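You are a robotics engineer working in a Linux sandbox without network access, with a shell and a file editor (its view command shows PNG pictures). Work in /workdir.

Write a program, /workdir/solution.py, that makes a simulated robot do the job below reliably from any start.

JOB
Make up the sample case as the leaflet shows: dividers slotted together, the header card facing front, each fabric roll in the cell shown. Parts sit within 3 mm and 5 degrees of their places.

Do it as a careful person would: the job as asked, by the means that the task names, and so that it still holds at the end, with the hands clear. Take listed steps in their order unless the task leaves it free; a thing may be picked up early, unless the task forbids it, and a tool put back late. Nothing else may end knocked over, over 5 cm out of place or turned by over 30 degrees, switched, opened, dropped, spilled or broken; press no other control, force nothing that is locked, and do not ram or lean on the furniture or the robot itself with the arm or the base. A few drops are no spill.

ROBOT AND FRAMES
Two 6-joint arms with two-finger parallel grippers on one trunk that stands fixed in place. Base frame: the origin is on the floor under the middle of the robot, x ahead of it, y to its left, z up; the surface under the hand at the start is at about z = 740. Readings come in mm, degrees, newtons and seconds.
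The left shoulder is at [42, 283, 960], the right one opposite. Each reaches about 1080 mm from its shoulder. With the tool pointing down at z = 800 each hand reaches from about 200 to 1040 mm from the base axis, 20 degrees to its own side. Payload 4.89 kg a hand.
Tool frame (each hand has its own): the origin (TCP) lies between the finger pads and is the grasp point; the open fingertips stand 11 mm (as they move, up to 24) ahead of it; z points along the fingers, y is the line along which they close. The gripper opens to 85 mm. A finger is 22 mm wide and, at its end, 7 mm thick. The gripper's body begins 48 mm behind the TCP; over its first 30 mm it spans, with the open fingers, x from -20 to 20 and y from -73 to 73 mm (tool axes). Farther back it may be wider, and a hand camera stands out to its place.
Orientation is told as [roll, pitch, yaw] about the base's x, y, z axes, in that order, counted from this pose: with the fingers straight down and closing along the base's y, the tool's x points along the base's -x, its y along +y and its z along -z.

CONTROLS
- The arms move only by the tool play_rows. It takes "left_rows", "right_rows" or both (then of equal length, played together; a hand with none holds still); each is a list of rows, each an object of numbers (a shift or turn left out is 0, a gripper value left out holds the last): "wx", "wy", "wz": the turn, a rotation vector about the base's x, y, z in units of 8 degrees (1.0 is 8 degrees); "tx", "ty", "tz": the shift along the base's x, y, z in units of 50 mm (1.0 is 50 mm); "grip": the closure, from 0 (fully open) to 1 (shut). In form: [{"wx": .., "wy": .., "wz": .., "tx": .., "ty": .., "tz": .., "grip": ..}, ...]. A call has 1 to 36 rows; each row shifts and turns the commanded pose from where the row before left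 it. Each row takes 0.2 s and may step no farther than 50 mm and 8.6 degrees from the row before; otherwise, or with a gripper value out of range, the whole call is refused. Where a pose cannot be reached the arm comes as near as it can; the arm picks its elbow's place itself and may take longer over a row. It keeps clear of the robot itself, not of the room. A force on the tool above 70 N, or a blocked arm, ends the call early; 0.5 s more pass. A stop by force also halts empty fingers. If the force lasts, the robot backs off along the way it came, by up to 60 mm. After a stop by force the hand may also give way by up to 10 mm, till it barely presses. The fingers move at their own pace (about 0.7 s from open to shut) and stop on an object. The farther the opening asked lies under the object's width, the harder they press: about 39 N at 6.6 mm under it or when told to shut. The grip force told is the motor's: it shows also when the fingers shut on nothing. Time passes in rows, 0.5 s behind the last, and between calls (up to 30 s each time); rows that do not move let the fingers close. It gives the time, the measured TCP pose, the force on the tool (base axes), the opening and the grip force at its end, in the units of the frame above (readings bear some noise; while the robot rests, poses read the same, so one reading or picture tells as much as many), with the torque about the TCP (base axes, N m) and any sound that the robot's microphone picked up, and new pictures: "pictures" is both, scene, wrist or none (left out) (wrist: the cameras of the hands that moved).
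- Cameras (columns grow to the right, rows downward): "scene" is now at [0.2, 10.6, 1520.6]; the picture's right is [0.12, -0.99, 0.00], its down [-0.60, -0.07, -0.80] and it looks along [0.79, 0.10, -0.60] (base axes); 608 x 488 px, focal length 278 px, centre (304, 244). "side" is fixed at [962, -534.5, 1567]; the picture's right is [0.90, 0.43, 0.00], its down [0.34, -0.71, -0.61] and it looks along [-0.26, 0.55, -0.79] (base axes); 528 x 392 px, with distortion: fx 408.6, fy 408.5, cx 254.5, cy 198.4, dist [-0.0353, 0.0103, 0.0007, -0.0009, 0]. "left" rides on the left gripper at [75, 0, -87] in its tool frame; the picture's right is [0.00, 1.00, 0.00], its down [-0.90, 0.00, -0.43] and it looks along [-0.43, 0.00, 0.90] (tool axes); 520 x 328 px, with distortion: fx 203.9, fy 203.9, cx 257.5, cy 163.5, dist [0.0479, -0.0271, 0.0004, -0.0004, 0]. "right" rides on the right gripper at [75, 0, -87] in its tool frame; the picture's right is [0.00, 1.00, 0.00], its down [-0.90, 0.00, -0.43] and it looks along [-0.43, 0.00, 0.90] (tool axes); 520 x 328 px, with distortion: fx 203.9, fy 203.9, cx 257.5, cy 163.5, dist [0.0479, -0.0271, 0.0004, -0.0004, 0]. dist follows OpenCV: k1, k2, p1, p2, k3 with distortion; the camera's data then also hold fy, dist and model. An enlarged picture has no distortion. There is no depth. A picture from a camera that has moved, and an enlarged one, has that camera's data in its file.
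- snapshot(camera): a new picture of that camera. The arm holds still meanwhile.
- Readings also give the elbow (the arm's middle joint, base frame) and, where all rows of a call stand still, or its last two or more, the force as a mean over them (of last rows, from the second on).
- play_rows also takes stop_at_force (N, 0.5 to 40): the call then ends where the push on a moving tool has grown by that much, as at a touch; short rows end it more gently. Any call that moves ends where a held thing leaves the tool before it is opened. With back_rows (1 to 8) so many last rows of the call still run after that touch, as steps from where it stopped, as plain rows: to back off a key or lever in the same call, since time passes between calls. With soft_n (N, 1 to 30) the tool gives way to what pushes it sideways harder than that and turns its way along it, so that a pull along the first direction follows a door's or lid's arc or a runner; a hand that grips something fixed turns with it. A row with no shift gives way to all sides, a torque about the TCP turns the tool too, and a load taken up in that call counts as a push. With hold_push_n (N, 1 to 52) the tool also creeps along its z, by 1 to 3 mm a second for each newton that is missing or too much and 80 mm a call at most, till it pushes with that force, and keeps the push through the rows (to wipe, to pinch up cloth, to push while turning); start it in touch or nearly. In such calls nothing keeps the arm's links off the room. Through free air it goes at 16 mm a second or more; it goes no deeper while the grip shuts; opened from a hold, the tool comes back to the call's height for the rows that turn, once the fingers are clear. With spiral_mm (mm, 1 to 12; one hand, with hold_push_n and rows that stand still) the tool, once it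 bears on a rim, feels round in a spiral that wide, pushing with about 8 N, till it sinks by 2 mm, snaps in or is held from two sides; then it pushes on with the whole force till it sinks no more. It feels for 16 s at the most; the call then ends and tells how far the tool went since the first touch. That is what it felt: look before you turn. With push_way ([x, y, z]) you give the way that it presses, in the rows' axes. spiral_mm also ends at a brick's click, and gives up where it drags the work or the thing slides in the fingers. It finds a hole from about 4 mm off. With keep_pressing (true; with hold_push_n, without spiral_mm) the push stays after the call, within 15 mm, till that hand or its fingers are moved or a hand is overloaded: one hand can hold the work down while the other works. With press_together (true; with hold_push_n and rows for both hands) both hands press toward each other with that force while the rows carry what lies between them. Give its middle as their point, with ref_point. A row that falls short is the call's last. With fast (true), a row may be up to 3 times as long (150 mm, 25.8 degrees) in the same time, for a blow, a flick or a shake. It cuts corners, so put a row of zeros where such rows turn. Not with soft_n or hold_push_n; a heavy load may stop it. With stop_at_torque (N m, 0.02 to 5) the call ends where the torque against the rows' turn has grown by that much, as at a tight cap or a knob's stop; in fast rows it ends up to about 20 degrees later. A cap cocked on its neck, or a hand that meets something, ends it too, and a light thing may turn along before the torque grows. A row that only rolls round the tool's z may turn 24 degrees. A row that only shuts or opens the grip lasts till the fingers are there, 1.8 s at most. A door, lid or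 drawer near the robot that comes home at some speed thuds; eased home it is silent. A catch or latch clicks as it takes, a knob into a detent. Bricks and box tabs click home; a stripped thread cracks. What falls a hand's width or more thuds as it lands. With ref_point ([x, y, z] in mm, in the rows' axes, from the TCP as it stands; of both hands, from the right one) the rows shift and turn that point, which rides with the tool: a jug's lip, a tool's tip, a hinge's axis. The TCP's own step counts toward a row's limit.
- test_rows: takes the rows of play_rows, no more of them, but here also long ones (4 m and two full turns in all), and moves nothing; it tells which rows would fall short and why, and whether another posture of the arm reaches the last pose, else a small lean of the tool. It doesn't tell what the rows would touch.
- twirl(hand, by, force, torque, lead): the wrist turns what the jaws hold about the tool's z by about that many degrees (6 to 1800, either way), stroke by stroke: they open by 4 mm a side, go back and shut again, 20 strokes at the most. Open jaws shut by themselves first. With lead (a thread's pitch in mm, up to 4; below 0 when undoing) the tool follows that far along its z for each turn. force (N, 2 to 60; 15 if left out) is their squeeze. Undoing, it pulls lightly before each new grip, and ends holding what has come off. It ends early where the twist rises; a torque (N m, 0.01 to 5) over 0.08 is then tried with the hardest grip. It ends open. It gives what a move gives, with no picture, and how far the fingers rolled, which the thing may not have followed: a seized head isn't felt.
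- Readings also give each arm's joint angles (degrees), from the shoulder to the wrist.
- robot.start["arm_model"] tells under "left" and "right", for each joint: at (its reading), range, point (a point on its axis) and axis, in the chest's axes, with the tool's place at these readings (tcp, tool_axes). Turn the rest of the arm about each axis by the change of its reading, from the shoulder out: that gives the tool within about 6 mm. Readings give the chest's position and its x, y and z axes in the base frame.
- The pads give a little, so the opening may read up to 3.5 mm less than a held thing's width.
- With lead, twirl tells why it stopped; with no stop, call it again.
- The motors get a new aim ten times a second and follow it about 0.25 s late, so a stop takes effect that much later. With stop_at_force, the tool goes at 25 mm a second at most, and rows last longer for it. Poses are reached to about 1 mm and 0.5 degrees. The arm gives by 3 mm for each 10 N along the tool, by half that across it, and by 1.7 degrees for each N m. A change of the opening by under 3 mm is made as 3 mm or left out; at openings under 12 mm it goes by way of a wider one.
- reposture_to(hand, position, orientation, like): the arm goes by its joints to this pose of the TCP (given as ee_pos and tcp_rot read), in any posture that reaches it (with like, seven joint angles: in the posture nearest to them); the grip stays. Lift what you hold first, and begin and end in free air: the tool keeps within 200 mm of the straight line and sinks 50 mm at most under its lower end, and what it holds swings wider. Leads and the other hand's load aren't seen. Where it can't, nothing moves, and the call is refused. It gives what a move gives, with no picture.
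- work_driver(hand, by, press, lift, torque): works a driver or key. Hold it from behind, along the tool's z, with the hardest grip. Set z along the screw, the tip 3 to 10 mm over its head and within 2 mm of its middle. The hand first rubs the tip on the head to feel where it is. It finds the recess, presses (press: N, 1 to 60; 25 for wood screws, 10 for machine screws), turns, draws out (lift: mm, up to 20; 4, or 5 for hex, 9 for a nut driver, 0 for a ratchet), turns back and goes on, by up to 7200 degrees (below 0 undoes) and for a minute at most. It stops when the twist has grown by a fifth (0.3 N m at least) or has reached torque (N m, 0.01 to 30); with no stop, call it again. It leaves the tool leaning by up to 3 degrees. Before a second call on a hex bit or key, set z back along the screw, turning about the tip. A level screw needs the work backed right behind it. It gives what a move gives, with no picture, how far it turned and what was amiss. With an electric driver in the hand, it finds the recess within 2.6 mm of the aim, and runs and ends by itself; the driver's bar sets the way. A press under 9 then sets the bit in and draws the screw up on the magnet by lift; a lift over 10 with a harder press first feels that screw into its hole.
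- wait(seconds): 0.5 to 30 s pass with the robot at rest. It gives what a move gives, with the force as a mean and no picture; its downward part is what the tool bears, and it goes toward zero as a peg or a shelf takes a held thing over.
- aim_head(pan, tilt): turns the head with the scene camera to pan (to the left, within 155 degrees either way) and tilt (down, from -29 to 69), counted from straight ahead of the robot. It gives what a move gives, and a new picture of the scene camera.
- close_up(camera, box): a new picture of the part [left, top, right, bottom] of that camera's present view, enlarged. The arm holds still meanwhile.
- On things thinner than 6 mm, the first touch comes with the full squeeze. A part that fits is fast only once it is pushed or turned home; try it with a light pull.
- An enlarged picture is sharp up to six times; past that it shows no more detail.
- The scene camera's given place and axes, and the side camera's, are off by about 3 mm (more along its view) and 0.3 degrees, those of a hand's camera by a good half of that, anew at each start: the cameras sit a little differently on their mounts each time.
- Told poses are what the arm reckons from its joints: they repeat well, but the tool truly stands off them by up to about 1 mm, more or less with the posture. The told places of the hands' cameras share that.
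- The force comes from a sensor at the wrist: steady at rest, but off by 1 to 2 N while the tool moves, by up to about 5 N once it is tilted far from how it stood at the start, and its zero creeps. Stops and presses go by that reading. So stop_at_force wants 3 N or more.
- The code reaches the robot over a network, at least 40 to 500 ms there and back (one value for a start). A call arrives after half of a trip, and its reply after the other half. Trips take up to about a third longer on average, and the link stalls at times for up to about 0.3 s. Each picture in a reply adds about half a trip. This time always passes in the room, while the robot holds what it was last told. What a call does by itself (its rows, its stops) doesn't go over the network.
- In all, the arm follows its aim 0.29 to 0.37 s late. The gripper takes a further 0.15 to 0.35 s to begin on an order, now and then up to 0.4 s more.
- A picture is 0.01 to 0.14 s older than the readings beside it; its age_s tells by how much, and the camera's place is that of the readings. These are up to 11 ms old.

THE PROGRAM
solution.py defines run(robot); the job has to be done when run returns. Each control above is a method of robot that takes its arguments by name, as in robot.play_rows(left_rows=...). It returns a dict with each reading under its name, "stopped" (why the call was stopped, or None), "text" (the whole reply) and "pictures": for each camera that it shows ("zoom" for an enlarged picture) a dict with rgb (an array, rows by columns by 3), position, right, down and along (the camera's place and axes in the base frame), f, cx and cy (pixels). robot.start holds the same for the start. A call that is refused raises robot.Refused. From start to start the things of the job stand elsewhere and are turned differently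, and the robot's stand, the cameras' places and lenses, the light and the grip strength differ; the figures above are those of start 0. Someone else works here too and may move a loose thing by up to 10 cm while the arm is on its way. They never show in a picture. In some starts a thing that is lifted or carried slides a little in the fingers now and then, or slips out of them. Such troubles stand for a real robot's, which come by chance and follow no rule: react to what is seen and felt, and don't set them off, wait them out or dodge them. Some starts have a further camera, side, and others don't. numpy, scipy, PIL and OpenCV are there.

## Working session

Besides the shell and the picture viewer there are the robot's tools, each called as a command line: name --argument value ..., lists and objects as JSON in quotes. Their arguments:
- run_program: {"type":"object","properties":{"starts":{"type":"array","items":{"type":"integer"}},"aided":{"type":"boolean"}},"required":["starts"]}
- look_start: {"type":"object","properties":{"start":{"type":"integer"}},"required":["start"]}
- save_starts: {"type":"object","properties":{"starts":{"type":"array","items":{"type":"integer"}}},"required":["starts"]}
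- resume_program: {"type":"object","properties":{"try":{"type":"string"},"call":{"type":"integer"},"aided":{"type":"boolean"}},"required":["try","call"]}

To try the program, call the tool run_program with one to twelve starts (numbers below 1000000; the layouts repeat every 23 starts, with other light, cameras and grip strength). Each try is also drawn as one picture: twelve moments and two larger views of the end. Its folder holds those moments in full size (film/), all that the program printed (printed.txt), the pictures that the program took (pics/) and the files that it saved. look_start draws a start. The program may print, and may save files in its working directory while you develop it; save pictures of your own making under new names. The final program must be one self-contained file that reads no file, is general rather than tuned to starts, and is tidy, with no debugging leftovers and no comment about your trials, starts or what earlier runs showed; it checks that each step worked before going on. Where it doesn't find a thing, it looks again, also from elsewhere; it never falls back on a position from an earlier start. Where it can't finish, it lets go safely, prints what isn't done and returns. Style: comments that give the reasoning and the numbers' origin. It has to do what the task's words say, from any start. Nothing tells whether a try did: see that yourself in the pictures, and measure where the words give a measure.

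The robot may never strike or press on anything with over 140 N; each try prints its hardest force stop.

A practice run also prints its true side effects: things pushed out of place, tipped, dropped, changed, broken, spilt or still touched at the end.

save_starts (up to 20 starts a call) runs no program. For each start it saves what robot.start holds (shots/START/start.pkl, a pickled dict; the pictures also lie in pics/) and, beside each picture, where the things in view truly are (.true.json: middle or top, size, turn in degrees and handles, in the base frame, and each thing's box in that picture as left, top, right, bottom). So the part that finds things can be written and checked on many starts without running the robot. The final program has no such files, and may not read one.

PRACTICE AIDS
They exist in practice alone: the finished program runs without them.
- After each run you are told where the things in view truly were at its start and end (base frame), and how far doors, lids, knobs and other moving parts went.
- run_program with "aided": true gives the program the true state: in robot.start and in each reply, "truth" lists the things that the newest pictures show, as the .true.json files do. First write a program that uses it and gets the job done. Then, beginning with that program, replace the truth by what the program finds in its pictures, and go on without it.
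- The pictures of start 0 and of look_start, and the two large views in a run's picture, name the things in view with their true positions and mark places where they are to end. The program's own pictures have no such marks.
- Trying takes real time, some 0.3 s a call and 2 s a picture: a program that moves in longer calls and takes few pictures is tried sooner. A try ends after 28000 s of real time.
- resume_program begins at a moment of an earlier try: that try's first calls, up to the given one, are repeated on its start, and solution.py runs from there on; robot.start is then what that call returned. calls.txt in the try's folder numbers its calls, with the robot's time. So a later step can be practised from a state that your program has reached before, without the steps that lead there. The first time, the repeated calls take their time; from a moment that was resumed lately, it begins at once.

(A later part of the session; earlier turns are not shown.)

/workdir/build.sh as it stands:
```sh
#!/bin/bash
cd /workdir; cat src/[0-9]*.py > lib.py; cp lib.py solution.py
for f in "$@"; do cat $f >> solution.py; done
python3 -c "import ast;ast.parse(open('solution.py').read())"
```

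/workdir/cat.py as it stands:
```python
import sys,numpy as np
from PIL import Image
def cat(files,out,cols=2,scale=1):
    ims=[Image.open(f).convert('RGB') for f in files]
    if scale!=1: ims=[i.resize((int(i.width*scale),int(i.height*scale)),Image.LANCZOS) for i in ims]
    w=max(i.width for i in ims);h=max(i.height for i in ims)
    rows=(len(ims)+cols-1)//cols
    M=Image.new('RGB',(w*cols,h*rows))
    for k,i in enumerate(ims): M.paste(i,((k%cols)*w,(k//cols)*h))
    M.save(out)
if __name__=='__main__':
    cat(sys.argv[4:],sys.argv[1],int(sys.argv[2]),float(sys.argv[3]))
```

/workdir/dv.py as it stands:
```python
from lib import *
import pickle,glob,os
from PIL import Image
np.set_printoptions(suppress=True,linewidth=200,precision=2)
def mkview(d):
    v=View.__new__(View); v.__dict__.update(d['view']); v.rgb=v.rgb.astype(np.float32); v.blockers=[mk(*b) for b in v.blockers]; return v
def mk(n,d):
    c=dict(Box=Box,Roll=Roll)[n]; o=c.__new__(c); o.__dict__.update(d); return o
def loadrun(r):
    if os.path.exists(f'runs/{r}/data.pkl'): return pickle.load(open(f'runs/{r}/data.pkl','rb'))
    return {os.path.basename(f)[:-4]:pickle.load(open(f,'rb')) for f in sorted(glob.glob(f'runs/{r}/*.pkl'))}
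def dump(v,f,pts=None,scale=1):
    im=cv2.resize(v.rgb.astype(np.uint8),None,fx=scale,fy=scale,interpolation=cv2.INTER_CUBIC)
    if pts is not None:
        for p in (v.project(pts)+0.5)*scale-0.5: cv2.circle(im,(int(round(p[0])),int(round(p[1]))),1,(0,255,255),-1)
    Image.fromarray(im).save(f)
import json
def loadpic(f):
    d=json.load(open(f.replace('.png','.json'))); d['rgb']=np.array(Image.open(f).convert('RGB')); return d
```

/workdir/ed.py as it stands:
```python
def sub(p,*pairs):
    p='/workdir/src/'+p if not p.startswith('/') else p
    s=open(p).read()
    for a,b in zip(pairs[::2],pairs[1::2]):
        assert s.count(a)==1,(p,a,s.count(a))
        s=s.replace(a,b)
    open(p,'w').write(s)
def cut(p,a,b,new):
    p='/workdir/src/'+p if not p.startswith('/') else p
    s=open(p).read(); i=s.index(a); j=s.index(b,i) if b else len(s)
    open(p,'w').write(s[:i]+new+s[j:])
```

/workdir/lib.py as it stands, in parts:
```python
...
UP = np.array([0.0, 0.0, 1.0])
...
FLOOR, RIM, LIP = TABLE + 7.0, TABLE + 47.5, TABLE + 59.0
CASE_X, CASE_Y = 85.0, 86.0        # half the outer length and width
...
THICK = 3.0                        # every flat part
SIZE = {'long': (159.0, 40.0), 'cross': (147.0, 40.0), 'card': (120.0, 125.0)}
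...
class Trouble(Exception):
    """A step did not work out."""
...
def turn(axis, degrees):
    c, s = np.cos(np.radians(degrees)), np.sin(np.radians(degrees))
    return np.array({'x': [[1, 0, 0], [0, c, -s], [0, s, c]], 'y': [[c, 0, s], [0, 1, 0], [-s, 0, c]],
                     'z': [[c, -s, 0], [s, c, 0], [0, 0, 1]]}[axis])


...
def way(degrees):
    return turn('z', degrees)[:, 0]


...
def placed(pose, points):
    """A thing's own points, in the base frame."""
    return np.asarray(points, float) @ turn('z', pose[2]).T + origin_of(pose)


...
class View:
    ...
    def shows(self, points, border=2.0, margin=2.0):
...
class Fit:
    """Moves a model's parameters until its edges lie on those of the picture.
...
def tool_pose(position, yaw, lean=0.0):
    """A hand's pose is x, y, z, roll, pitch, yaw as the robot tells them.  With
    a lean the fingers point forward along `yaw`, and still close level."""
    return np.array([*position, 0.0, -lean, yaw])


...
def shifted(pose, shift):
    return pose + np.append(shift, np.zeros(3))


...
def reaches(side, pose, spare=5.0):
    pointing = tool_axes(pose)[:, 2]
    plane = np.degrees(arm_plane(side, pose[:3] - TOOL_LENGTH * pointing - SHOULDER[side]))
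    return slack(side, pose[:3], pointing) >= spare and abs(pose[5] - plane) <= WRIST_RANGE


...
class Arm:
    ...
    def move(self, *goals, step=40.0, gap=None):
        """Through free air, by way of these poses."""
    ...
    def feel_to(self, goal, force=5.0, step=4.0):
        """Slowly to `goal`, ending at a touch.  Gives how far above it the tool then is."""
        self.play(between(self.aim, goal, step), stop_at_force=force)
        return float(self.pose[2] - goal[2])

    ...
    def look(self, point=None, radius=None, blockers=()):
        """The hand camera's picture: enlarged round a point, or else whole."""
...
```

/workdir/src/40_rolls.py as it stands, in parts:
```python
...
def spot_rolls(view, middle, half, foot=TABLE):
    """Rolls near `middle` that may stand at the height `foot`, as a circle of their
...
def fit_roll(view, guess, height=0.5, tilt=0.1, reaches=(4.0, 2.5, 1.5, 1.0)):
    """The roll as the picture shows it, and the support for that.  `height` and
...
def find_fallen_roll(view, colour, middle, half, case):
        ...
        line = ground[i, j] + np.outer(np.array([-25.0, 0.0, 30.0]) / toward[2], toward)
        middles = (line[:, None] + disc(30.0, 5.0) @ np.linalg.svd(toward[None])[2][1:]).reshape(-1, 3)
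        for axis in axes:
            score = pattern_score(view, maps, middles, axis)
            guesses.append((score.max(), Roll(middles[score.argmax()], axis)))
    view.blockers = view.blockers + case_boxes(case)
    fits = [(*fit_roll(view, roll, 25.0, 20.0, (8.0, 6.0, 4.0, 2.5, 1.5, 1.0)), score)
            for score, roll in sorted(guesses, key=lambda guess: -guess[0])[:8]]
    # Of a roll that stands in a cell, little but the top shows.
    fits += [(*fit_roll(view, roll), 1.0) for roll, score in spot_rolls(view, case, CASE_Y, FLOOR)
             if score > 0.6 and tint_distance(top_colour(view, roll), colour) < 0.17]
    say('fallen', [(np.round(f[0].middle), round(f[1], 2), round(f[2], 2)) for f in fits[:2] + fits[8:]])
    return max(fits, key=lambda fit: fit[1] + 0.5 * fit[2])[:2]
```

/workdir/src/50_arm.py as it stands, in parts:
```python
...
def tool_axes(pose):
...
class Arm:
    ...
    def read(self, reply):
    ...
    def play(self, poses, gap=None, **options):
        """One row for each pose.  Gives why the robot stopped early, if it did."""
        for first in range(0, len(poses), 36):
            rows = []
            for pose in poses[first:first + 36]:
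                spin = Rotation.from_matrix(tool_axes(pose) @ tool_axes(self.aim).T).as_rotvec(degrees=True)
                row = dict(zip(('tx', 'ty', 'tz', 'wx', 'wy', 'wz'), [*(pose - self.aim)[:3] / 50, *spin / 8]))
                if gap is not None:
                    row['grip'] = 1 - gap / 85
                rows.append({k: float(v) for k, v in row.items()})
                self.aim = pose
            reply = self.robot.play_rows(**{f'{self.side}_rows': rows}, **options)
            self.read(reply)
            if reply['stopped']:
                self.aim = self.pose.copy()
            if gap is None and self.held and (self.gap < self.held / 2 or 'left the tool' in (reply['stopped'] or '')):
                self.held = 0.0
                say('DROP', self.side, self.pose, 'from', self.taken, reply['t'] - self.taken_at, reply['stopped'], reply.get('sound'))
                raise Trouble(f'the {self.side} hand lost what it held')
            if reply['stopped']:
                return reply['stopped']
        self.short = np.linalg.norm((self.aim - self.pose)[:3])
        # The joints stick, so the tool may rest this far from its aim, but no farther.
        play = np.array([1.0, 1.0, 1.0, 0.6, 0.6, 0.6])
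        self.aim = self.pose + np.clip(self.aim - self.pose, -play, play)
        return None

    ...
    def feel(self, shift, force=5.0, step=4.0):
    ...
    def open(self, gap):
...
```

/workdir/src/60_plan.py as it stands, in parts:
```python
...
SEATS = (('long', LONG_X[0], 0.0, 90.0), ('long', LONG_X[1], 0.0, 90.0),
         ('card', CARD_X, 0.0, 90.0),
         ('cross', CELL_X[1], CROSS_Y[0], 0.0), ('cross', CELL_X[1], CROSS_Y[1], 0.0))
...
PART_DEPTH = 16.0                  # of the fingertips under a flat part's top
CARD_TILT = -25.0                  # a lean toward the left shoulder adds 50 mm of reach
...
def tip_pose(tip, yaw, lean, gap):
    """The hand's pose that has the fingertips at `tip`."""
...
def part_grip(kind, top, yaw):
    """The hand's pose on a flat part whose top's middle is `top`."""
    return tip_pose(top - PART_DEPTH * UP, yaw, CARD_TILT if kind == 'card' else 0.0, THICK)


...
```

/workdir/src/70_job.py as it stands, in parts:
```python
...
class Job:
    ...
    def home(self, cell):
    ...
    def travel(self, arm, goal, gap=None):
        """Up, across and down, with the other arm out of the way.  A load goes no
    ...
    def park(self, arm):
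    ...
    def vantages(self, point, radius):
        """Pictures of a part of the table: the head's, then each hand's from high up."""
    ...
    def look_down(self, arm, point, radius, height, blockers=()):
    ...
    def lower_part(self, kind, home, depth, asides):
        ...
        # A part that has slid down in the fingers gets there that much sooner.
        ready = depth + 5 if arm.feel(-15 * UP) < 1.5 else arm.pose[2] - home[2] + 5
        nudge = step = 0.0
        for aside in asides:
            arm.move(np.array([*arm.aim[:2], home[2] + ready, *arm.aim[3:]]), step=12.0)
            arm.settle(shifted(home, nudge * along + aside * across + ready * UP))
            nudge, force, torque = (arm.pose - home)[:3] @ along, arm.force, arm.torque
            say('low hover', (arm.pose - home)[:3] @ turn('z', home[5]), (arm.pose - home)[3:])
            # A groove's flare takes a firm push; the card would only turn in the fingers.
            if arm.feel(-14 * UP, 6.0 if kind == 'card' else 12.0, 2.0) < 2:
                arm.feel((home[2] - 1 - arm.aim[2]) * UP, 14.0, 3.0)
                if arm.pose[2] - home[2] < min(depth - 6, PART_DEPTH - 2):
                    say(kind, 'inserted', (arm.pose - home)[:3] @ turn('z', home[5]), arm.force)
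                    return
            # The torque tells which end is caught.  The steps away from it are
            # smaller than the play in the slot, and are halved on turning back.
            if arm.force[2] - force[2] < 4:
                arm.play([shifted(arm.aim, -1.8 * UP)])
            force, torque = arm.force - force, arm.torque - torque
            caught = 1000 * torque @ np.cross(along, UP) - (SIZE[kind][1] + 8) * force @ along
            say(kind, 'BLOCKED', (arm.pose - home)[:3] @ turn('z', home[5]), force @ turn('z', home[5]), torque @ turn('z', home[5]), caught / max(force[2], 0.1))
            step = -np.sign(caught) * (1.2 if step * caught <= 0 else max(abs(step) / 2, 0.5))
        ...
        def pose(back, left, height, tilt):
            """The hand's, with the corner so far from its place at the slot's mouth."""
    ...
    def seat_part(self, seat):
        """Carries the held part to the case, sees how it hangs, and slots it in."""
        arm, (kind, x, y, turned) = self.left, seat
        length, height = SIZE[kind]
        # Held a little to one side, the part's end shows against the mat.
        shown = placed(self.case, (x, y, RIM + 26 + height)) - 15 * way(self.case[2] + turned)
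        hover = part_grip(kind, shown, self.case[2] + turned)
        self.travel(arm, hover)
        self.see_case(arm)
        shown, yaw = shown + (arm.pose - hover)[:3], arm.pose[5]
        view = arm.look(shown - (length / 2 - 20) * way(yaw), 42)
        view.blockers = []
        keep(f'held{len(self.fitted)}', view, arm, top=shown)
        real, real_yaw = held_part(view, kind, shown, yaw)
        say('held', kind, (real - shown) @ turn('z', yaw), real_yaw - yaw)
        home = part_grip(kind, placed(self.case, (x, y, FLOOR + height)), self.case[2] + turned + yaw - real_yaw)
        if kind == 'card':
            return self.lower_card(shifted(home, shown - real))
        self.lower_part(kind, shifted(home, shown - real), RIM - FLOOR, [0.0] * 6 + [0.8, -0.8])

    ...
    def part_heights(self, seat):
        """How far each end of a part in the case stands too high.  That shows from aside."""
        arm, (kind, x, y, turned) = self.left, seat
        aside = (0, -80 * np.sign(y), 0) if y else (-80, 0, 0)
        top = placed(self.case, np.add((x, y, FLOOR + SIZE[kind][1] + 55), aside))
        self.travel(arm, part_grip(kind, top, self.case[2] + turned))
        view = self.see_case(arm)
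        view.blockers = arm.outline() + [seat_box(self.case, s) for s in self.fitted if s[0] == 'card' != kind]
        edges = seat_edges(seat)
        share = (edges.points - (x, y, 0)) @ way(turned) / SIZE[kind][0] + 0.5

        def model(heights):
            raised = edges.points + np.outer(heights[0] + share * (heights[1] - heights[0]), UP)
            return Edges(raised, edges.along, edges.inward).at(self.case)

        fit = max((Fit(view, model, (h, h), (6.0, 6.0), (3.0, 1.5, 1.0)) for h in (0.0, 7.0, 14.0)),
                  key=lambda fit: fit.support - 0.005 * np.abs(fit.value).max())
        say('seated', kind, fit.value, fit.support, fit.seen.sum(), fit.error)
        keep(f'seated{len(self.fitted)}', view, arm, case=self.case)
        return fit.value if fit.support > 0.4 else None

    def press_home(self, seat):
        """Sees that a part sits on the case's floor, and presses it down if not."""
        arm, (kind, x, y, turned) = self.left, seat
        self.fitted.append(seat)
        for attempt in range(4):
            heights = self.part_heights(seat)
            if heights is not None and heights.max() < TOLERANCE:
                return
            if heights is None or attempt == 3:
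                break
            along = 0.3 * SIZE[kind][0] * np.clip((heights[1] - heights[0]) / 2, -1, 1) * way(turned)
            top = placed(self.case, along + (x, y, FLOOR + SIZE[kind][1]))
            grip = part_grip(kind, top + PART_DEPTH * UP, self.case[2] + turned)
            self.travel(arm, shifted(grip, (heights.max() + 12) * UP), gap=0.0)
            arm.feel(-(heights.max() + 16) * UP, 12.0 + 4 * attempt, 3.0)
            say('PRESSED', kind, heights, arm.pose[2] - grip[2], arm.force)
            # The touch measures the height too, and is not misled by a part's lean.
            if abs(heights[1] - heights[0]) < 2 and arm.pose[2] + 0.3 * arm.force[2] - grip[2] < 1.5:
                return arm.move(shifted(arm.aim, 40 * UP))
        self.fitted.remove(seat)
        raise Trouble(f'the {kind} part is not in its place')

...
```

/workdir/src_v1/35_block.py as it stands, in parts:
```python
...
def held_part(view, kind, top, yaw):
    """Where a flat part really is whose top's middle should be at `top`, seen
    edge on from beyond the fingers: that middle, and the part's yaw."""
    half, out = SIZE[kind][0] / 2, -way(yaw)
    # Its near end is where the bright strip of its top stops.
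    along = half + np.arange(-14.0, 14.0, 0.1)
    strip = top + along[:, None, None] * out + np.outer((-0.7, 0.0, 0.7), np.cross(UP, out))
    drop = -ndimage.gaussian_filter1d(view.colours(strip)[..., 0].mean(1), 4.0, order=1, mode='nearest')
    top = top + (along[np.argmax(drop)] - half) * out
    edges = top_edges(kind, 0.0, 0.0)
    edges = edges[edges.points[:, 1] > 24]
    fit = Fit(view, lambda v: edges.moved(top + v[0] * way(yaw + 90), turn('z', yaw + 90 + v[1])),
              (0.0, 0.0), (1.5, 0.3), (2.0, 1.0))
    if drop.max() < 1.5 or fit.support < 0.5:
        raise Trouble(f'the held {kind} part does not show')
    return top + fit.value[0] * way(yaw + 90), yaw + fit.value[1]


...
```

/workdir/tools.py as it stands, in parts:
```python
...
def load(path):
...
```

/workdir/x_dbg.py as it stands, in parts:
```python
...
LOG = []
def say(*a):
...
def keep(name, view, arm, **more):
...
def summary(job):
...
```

```bash
cd /workdir
python3 - <<'E'
from ed import *
sub('60_plan.py','''    """The hand's pose on a flat part whose top's middle is `top`."""
    return tip_pose(top - PART_DEPTH * UP, yaw, CARD_TILT if kind == 'card' else 0.0, THICK)''',
'''    """The hand's pose on a flat part whose top's middle is `top`.  A cross divider is
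    taken 6 mm past its middle: its near end then lies beyond the camera, like a
    long one's, and shows as a sharp edge."""
    past = 6.0 * way(yaw) if kind == 'cross' else 0.0
    return tip_pose(top + past - PART_DEPTH * UP, yaw, CARD_TILT if kind == 'card' else 0.0, THICK)''')
sub('35_block.py','''    top = top + (along[np.argmax(drop)] - half) * out
''','''    end, eye = along[np.argmax(drop)], (view.eye - top) @ out
    # If the camera stands beyond that end, the strip runs on down to the part's foot.
    end -= max(eye - end, 0.0) * SIZE[kind][1] / (view.eye[2] - top[2])
    top = top + (end - half) * out
''')
sub('50_arm.py','''        self.short = np.linalg.norm((self.aim - self.pose)[:3])
''','''        if np.linalg.norm((self.aim - self.pose)[:3]) > 4:         # the joints may still be catching up
            self.read(self.robot.wait(seconds=0.5))
        self.short = np.linalg.norm((self.aim - self.pose)[:3])
''')
sub('40_rolls.py','''    # Of a roll that stands in a cell, little but the top shows.
    fits += [(*fit_roll(view, roll), 1.0) for roll, score in spot_rolls(view, case, CASE_Y, FLOOR)
             if score''','''    # Of a roll that has landed upright, above all in a cell, little but the top may show.
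    upright = spot_rolls(view, case, CASE_Y, FLOOR) + spot_rolls(view, middle, half)
    fits += [(*fit_roll(view, roll), 1.0) for roll, score in upright
             if score''')
sub('70_job.py','''            # A groove's flare takes a firm push; the card would only turn in the fingers.
            if arm.feel(-14 * UP, 6.0 if kind == 'card' else 12.0, 2.0) < 2:
                arm.feel((home[2] - 1 - arm.aim[2]) * UP, 14.0, 3.0)
                if arm.pose[2] - home[2] < min(depth - 6, PART_DEPTH - 2):''',
'''            # A groove's flare takes a firm push; the card would only turn in the fingers.
            if arm.feel(-14 * UP, 6.0 if kind == 'card' else 12.0, 2.0) < 2:
                arm.feel((home[2] - 1 - arm.aim[2]) * UP, 14.0, 3.0)
                # A part that jams a third of the way in has turned in the fingers.  It
                # stands by itself there, and is better pressed on its high end.
                if arm.pose[2] - home[2] < min(depth - 6, 2 / 3 * depth):''',
'''        fit = max((Fit(view, model, (h, h), (6.0, 6.0), (3.0, 1.5, 1.0)) for h in (0.0, 7.0, 14.0)),
                  key=lambda fit: fit.support - 0.005 * np.abs(fit.value).max())
''','''        for guesses in ([(0.0, 0.0), (7.0, 7.0)], itertools.product(np.arange(0.0, 41.0, 8.0), repeat=2)):
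            fit = max((Fit(view, model, guess, (6.0, 6.0), (3.0, 1.5, 1.0)) for guess in guesses),
                      key=lambda fit: fit.support - 0.003 * np.abs(fit.value).max())
            if fit.support > 0.8:
                break
''',
'''            grip = part_grip(kind, top + PART_DEPTH * UP, self.case[2] + turned)
''','''            grip = tip_pose(top, self.case[2] + turned, CARD_TILT if kind == 'card' else 0.0, 0.0)
''')
E
cat >> x_dbg.py <<'E'

class Counting:
    def __init__(self, robot, n=0): self.r, self.n, self.start, self.Refused = robot, n, robot.start, robot.Refused
    def __getattr__(self, name):
        f = getattr(self.r, name)
        def call(**k):
            self.n += 1
            return f(**k)
        return call
def plain(o):
    if isinstance(o, (Box, Roll)): return ('@' + type(o).__name__, o.__dict__)
    if isinstance(o, View): return ('@View', {k: plain(v) for k, v in o.__dict__.items()})
    if isinstance(o, Arm): return ('@Arm', {k: plain(v) for k, v in o.__dict__.items() if k != 'robot'})
    if isinstance(o, dict): return {k: plain(v) for k, v in o.items()}
    if isinstance(o, list): return [plain(v) for v in o]
    return o
def unplain(o, robot):
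    if isinstance(o, tuple) and len(o) == 2 and isinstance(o[0], str) and o[0][0] == '@':
        c = globals()[o[0][1:]]; x = c.__new__(c); x.__dict__.update(unplain(o[1], robot))
        if c is Arm: x.robot = robot
        return x
    if isinstance(o, dict): return {k: unplain(v, robot) for k, v in o.items()}
    if isinstance(o, list): return [unplain(v, robot) for v in o]
    return o
def saving(name):
    f = getattr(Job, name)
    def g(self):
        say('CALL', self.robot.n, name)
        if name == 'survey' or len(self.fitted) < 5:
            pickle.dump(plain({k: v for k, v in self.__dict__.items() if k != 'robot'}), open(f'state{self.robot.n}.sav', 'wb'))
        return f(self)
    setattr(Job, name, g)
saving('step'); saving('survey')
_run = run
def run(robot): _run(Counting(robot))
def resumed(robot, name, n):
    robot = Counting(robot, n)
    job = Job.__new__(Job); job.__dict__.update(unplain(pickle.load(open(f'/workdir/runs/{name}/state{n}.sav', 'rb')), robot)); job.robot = robot
    return job
E
cat > x_exp.py <<'E'

def run(robot):
    robot = Counting(robot)
    def mk(side):
        a = Arm.__new__(Arm); a.robot, a.side = robot, side; a.read(robot.start); a.aim = a.pose.copy(); a.held = 0; a.mount = np.zeros(6); a.mat=None; a.calibrated=True
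        a.lens = robot.snapshot(camera=side)['pictures'][side]
        a.camera = {k: (np.array(a.lens[k]) - (a.pose[:3] if k == 'position' else 0)) @ tool_axes(a.pose) for k in ('position', 'right', 'down', 'along')}
        return a
    job = Job.__new__(Job); job.robot = robot; job.left, job.right = mk('left'), mk('right')
    job.left.mount = np.array([1.41, -0.42, -1.51, 0.06, 0.01, 0.03])
    job.case = np.array([809.61, -49.61, 4.31, 0]); job.block = np.array([749.61, 149.28, -3.56]); job.leaflet = np.array([1080, -55.49, 4.])
    job.racked, job.fitted, job.rolls, job.filled = [], list(SEATS[:4]), {}, []
    job.left.open(22.0)
    try: job.press_home(SEATS[4])
    except Trouble as e: print(e)
    for l in LOG: print(l)
E
./build.sh x_dbg.py x_exp.py
```

```text
(no output)
```

resume_program --try "017_start54" --call 127

```text
start 54: the program ran to its end; ended at 244 s after 17 calls; force stops 0; side effects: none; picture: runs/019_start54/film.png
truly, at the start (base frame, mm): sample case middle [888.0, -57.0, 769.0], turned -92.0 degrees; long divider middle [669.0, 155.0, 768.0], turned -94.0 degrees; cross divider middle [748.0, 150.0, 768.0], turned -94.0 degrees; long divider middle [708.0, 153.0, 768.0], turned -94.0 degrees; cross divider middle [788.0, 147.0, 768.0], turned -94.0 degrees; header card middle [825.0, 144.0, 810.0], turned -94.0 degrees; fabric roll middle [862.0, -279.0, 775.0], turned 156.0 degrees; fabric roll middle [1041.0, -343.0, 775.0], turned -92.0 degrees; fabric roll middle [705.0, -190.0, 775.0], turned -95.0 degrees; fabric roll middle [913.0, -213.0, 775.0], turned -87.0 degrees; fabric roll middle [716.0, -360.0, 775.0], turned -118.0 degrees; fabric roll middle [976.0, -186.0, 775.0], turned -71.0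 degrees; fabric roll middle [715.0, -250.0, 775.0], turned -100.0 degrees; fabric roll middle [832.0, -367.0, 775.0], turned -61.0 degrees; fabric roll middle [817.0, -205.0, 775.0], turned -94.0 degrees; slotted block middle [748.0, 150.0, 750.0], turned -94.0 degrees
truly, at the end (base frame, mm): sample case middle [810.0, -50.0, 769.0], turned -86.0 degrees; long divider middle [829.0, -48.0, 767.0], turned -86.0 degrees; cross divider middle [807.0, -76.0, 792.0], turned -176.0 degrees; long divider middle [782.0, -52.0, 767.0], turned -86.0 degrees; cross divider middle [804.0, -25.0, 767.0], turned -175.0 degrees; header card middle [887.0, -44.0, 809.0], turned -86.0 degrees; fabric roll middle [862.0, -279.0, 775.0], turned 156.0 degrees; fabric roll middle [1041.0, -343.0, 775.0], turned -92.0 degrees; fabric roll middle [705.0, -190.0, 775.0], turned -95.0 degrees; fabric roll middle [913.0, -213.0, 775.0], turned -87.0 degrees; fabric roll middle [716.0, -360.0, 775.0], turned -118.0 degrees; fabric roll middle [976.0, -186.0, 775.0], turned -71.0 degrees; fabric roll middle [715.0, -250.0, 775.0], turned -100.0 degrees; fabric roll middle [832.0, -367.0, 775.0], turned -61.0 degrees; fabric roll middle [817.0, -205.0, 775.0], turned -94.0 degrees; slotted block middle [749.0, 150.0, 750.0], turned -94.0 degrees
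the cross part is not in its place
see_case [810.81 -50.45   4.58   0.1 ] [ 1.2  -0.84  0.27] support 0.85 380
seated cross [13.49 39.16] 1.0 58 [0.12 0.17]
PRESSED cross [13.49 39.16] -0.94 [-0.8  1.1  7. ]
see_case [811.17 -50.19   4.6    0.06] [0.36 0.26 0.02] support 0.81 381
seated cross [15.54 42.14] 1.0 62 [0.12 0.14]
PRESSED cross [15.54 42.14] -0.9 [-0.9  1.5  6.7]
see_case [811.28 -50.39   4.61   0.2 ] [ 0.11 -0.2   0.01] support 0.83 389
seated cross [15.55 42.07] 1.0 62 [0.12 0.14]
PRESSED cross [15.55 42.07] -1.13 [-0.7  1.   7.2]
see_case [810.91 -50.47   4.59  -0.1 ] [-0.37 -0.07 -0.02] support 0.83 394
seated cross [15.47 42.22] 1.0 64 [0.11 0.13]
```

```bash
cd /workdir; python3 - <<'E'
from ed import *
sub('70_job.py','''            grip = tip_pose(top, self.case[2] + turned, CARD_TILT if kind == 'card' else 0.0, 0.0)
''','''            # The shut fingers are turned a little, or the part's edge would wedge them apart.
            grip = tip_pose(top, self.case[2] + turned + 20, CARD_TILT if kind == 'card' else 0.0, 0.0)
''',"""arm.pose[2] - grip[2], arm.force)""","""arm.pose[2] - grip[2], arm.force, arm.gap)""")
E
./build.sh x_dbg.py x_exp.py
```

```text
(no output)
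```

resume_program --try "017_start54" --call 127

```text
start 54: the program ran to its end; ended at 241 s after 17 calls; force stops 0; side effects: none; picture: runs/020_start54/film.png
truly, at the start (base frame, mm): sample case middle [888.0, -57.0, 769.0], turned -92.0 degrees; long divider middle [669.0, 155.0, 768.0], turned -94.0 degrees; cross divider middle [748.0, 150.0, 768.0], turned -94.0 degrees; long divider middle [708.0, 153.0, 768.0], turned -94.0 degrees; cross divider middle [788.0, 147.0, 768.0], turned -94.0 degrees; header card middle [825.0, 144.0, 810.0], turned -94.0 degrees; fabric roll middle [862.0, -279.0, 775.0], turned 156.0 degrees; fabric roll middle [1041.0, -343.0, 775.0], turned -92.0 degrees; fabric roll middle [705.0, -190.0, 775.0], turned -95.0 degrees; fabric roll middle [913.0, -213.0, 775.0], turned -87.0 degrees; fabric roll middle [716.0, -360.0, 775.0], turned -118.0 degrees; fabric roll middle [976.0, -186.0, 775.0], turned -71.0 degrees; fabric roll middle [715.0, -250.0, 775.0], turned -100.0 degrees; fabric roll middle [832.0, -367.0, 775.0], turned -61.0 degrees; fabric roll middle [817.0, -205.0, 775.0], turned -94.0 degrees; slotted block middle [748.0, 150.0, 750.0], turned -94.0 degrees
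truly, at the end (base frame, mm): sample case middle [810.0, -51.0, 769.0], turned -86.0 degrees; long divider middle [829.0, -49.0, 767.0], turned -86.0 degrees; cross divider middle [807.0, -77.0, 792.0], turned -176.0 degrees; long divider middle [782.0, -53.0, 767.0], turned -86.0 degrees; cross divider middle [804.0, -25.0, 767.0], turned -176.0 degrees; header card middle [887.0, -45.0, 809.0], turned -86.0 degrees; fabric roll middle [862.0, -279.0, 775.0], turned 156.0 degrees; fabric roll middle [1041.0, -343.0, 775.0], turned -92.0 degrees; fabric roll middle [705.0, -190.0, 775.0], turned -95.0 degrees; fabric roll middle [913.0, -213.0, 775.0], turned -87.0 degrees; fabric roll middle [716.0, -360.0, 775.0], turned -118.0 degrees; fabric roll middle [976.0, -186.0, 775.0], turned -71.0 degrees; fabric roll middle [715.0, -250.0, 775.0], turned -100.0 degrees; fabric roll middle [832.0, -367.0, 775.0], turned -61.0 degrees; fabric roll middle [817.0, -205.0, 775.0], turned -94.0 degrees; slotted block middle [749.0, 150.0, 750.0], turned -94.0 degrees
the cross part is not in its place
see_case [810.81 -50.45   4.58   0.1 ] [ 1.2  -0.84  0.27] support 0.85 380
seated cross [13.49 39.16] 1.0 58 [0.12 0.17]
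PRESSED cross [13.49 39.16] 22.46 [-1.   0.7  1.5] 0.0
see_case [810.87 -50.1    4.61   0.05] [0.07 0.35 0.02] support 0.83 395
seated cross [14.32 39.58] 1.0 64 [0.12 0.14]
PRESSED cross [14.32 39.58] 22.61 [-1.   1.4  1.2] 0.0
see_case [811.24 -50.17   4.61  -0.01] [ 0.36 -0.07  0.01] support 0.84 396
seated cross [15.13 40.71] 1.0 64 [0.11 0.14]
PRESSED cross [15.13 40.71] -0.72 [-1.6  4.5  7.8] 0.0
see_case [811.16 -50.99   4.53   0.21] [-0.07 -0.82 -0.08] support 0.83 387
seated cross [16.08 42.38] 1.0 62 [0.11 0.14]
```

```bash
cd /workdir; python3 - <<'E'
s=open('x_exp.py').read()
i=s.index('    try: job.press_home')
s=s[:i]+'''    L, R = job.left, job.right
    case = np.array([810.81, -50.45, 4.58])
    L.move(shifted(L.aim, 50 * UP))
    grip = tip_pose(placed(case, (39, -25.5, 787)), 4.58 + 20, 0.0, 0.0)
    L.move(shifted(grip, 52 * UP), gap=0.0)
    R.move(tool_pose((700, -350, 1000), 60), tool_pose(placed(case, (10, -25.5 - 170, 880)), 4.31 + 90, 25), gap=85.)
    def pic():
        keep('e', R.look(placed(case, (5, -25.5, 800)), 62), R)
        print(L.pose - grip, L.force, L.torque, L.gap)
    pic()
    for z in (33, 29, 25, 21, 15):
        L.feel_to(shifted(grip, z * UP), 12, 2.0); pic()
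'''
open('x_exp.py','w').write(s)
E
./build.sh x_dbg.py x_exp.py
```

```text
(no output)
```

resume_program --try "017_start54" --call 127

```text
start 54: the program ran to its end; ended at 234 s after 22 calls; force stops 0; side effects: sc cross0 is still touched; picture: runs/021_start54/film.png
truly, at the start (base frame, mm): sample case middle [888.0, -57.0, 769.0], turned -92.0 degrees; long divider middle [669.0, 155.0, 768.0], turned -94.0 degrees; cross divider middle [748.0, 150.0, 768.0], turned -94.0 degrees; long divider middle [708.0, 153.0, 768.0], turned -94.0 degrees; cross divider middle [788.0, 147.0, 768.0], turned -94.0 degrees; header card middle [825.0, 144.0, 810.0], turned -94.0 degrees; fabric roll middle [862.0, -279.0, 775.0], turned 156.0 degrees; fabric roll middle [1041.0, -343.0, 775.0], turned -92.0 degrees; fabric roll middle [705.0, -190.0, 775.0], turned -95.0 degrees; fabric roll middle [913.0, -213.0, 775.0], turned -87.0 degrees; fabric roll middle [716.0, -360.0, 775.0], turned -118.0 degrees; fabric roll middle [976.0, -186.0, 775.0], turned -71.0 degrees; fabric roll middle [715.0, -250.0, 775.0], turned -100.0 degrees; fabric roll middle [832.0, -367.0, 775.0], turned -61.0 degrees; fabric roll middle [817.0, -205.0, 775.0], turned -94.0 degrees; slotted block middle [748.0, 150.0, 750.0], turned -94.0 degrees
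truly, at the end (base frame, mm): sample case middle [810.0, -50.0, 769.0], turned -86.0 degrees; long divider middle [829.0, -48.0, 767.0], turned -86.0 degrees; cross divider middle [807.0, -76.0, 791.0], turned -176.0 degrees; long divider middle [782.0, -52.0, 767.0], turned -86.0 degrees; cross divider middle [804.0, -25.0, 767.0], turned -175.0 degrees; header card middle [887.0, -44.0, 809.0], turned -86.0 degrees; fabric roll middle [862.0, -279.0, 775.0], turned 156.0 degrees; fabric roll middle [1041.0, -343.0, 775.0], turned -92.0 degrees; fabric roll middle [705.0, -190.0, 775.0], turned -95.0 degrees; fabric roll middle [913.0, -213.0, 775.0], turned -87.0 degrees; fabric roll middle [716.0, -360.0, 775.0], turned -118.0 degrees; fabric roll middle [976.0, -186.0, 775.0], turned -71.0 degrees; fabric roll middle [715.0, -250.0, 775.0], turned -100.0 degrees; fabric roll middle [832.0, -367.0, 775.0], turned -61.0 degrees; fabric roll middle [817.0, -205.0, 775.0], turned -94.0 degrees; slotted block middle [749.0, 150.0, 750.0], turned -94.0 degrees
[-17.22  12.15  51.56   0.3    0.4   -0.08] [-0.3  0.4  0.1] [-0.06 -0.04 -0.01] 0.0
[-14.22  10.45  45.56  -0.1    0.1   -0.18] [0.  0.6 0.3] [-0.11 -0.01  0.01] 0.0
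[-12.72   8.75  41.76  -0.4   -0.1   -0.18] [-0.4  1.   0.1] [-0.16 -0.06  0.01] 0.0
[-10.12   7.55  35.96  -0.7   -0.3   -0.18] [-0.3  0.7  0.4] [-0.11 -0.03 -0.01] 0.0
[-8.42  5.85 30.26 -1.1  -0.4  -0.18] [-1.9  0.9  2.6] [-0.13  0.02 -0.02] 0.0
[-7.92  4.95 28.46 -1.3  -0.4  -0.18] [-3.9  1.  10.9] [-0.16  0.11 -0.01] 0.0
```

```bash
cd /workdir; python3 - <<'E'
from dv import *
D=loadrun('021_start54')
for i,k in enumerate(sorted(D,key=len)):
    v=mkview(D[k]); dump(v,f'v/i{i}.png')
E
python3 cat.py v/a.png 3 1.0 v/i[0-5].png
```

```text
(no output)
```

View /workdir/v/a.png

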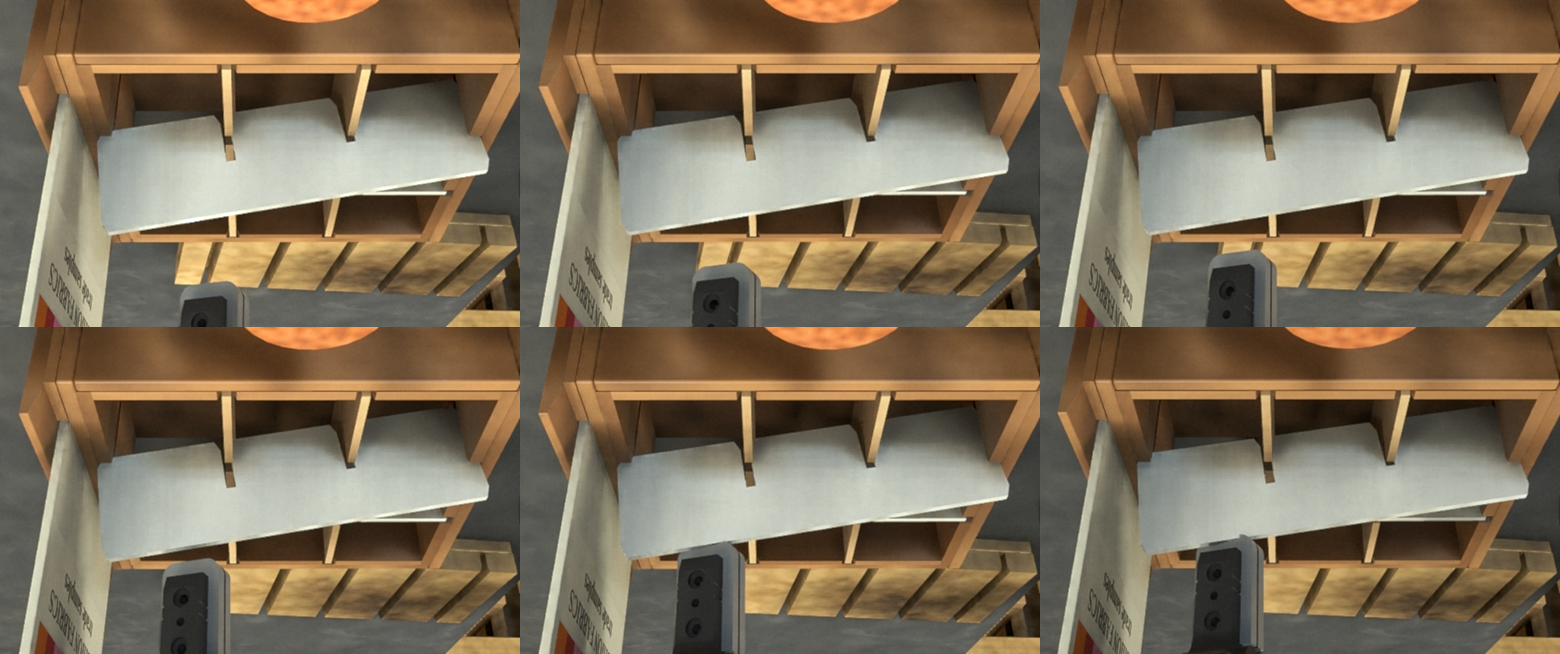

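```bash
cd /workdir; python3 - <<'E'
from ed import *
sub('70_job.py','''                # A part that jams a third of the way in has turned in the fingers.  It
                # stands by itself there, and is better pressed on its high end.
                if arm.pose[2] - home[2] < min(depth - 6, 2 / 3 * depth):
                    say(kind, 'inserted', (arm.pose - home)[:3] @ turn('z', home[5]), arm.force)
                    return
''','''                if arm.pose[2] - home[2] < min(depth - 6, PART_DEPTH - 2):
                    say(kind, 'inserted', (arm.pose - home)[:3] @ turn('z', home[5]), arm.force)
                    return
                # One that jams this far in has turned in the fingers: the block sets it level again.
                if arm.pose[2] - home[2] < depth - 14:
                    say(kind, 'BLOCKED deep', (arm.pose - home)[:3] @ turn('z', home[5]))
                    break
''','''            # The shut fingers are turned a little, or the part's edge would wedge them apart.
            grip = tip_pose(top, self.case[2] + turned + 20, CARD_TILT if kind == 'card' else 0.0, 0.0)
            self.travel(arm, shifted(grip, (heights.max() + 12) * UP), gap=0.0)
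''','''            grip = tip_pose(top, self.case[2] + turned, CARD_TILT if kind == 'card' else 0.0, 0.0)
            above = shifted(grip, (heights.max() + 12) * UP)
            arm = self.left if reaches('left', above, 3.0) else self.right
            self.travel(arm, above, gap=0.0)
''','''        arm, (kind, x, y, turned) = self.left, seat
        self.fitted.append(seat)''','''        kind, x, y, turned = seat
        self.fitted.append(seat)''')
E
cat > x_pdrop.py <<'E'

# practice only: lets a flat part go during its carry, takes pictures and ends
import random
RND = random.Random()
class Done(Exception): pass
_travel = Job.travel
WHICH = [None]
def _t(self, arm, goal, gap=None):
    if WHICH[0] is None: WHICH[0] = RND.choice(CHOICES)
    if arm.held == THICK and len(self.fitted) == WHICH[0] and arm.pose[1] > self.case[1] + 60 and not getattr(self, 'dropped', 0):
        self.dropped = 1
        play = arm.play
        def p(poses, gap=None, **o):
            first = next(i for i, q in enumerate(poses) if np.linalg.norm((q - arm.aim)[:2]) > 5)
            fuse = max(0, first + min(RND.randrange(-2, 5), RND.randrange(-1, 5), len(poses) - first - 3))
            rows = []
            for i, pose in enumerate(poses[:fuse + 5]):
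                spin = Rotation.from_matrix(tool_axes(pose) @ tool_axes(arm.aim).T).as_rotvec(degrees=True)
                row = dict(zip(('tx', 'ty', 'tz', 'wx', 'wy', 'wz'), [*(pose - arm.aim)[:3] / 50, *spin / 8]))
                if i >= fuse: row['grip'] = 1 - 17 / 85
                rows.append({a: float(b) for a, b in row.items()}); arm.aim = pose
            reply = self.robot.play_rows(left_rows=rows); arm.read(reply)
            if reply['stopped']: arm.aim = arm.pose.copy()
            arm.read(self.robot.wait(seconds=0.8)); arm.held = 0.0
            del arm.play
            say('SABOTAGE', WHICH[0], fuse - first, arm.pose)
            raise Trouble('let go')
        arm.play = p
    return _travel(self, arm, goal, gap)
Job.travel = _t
CHOICES = (0, 0, 1, 1, 3, 4, 2)
E
cat > x_pshots.py <<'E'
_survey = Job.survey
def _s(self):
    if not getattr(self, 'dropped', 0): return _survey(self)
    say('CALL', self.robot.n, 'survey')
    pickle.dump(plain({k: v for k, v in self.__dict__.items() if k != 'robot'}), open(f'state{self.robot.n}.sav', 'wb'))
    kind = SEATS[len(self.fitted)][0]
    p = self.left.pose[:3] * (1, 1, 0) + 760 * UP
    for a in (self.left, self.right): self.park(a)
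    truth = self.robot.snapshot(camera='scene')['truth']
    truth = truth['things'] if isinstance(truth, dict) else truth
    name = dict(long='long divider', cross='cross divider', card='header card')[kind]
    t = max([t for t in truth if t['name'] == name], key=lambda t: t['tilt'])
    print(WHICH, t)
    more = dict(truth=t, case=self.case, block=self.block, racked=self.racked, fitted=self.fitted, kind=kind, near=p)
    keep('head', next(self.vantages(p, 220)), self.left, **more)
    keep('high', self.look_down(self.left, p, 200, 1080.0), self.left, **more)
    keep('low', self.look_down(self.left, np.array(t['centre']), 120, 960.0), self.left, **more)
    raise Done()
Job.survey = _s
_run2 = run
def run(robot):
    try: _run2(robot)
    except Done: summary(None)
E
./build.sh x_dbg.py x_pdrop.py x_pshots.py
```

```text
(no output)
```

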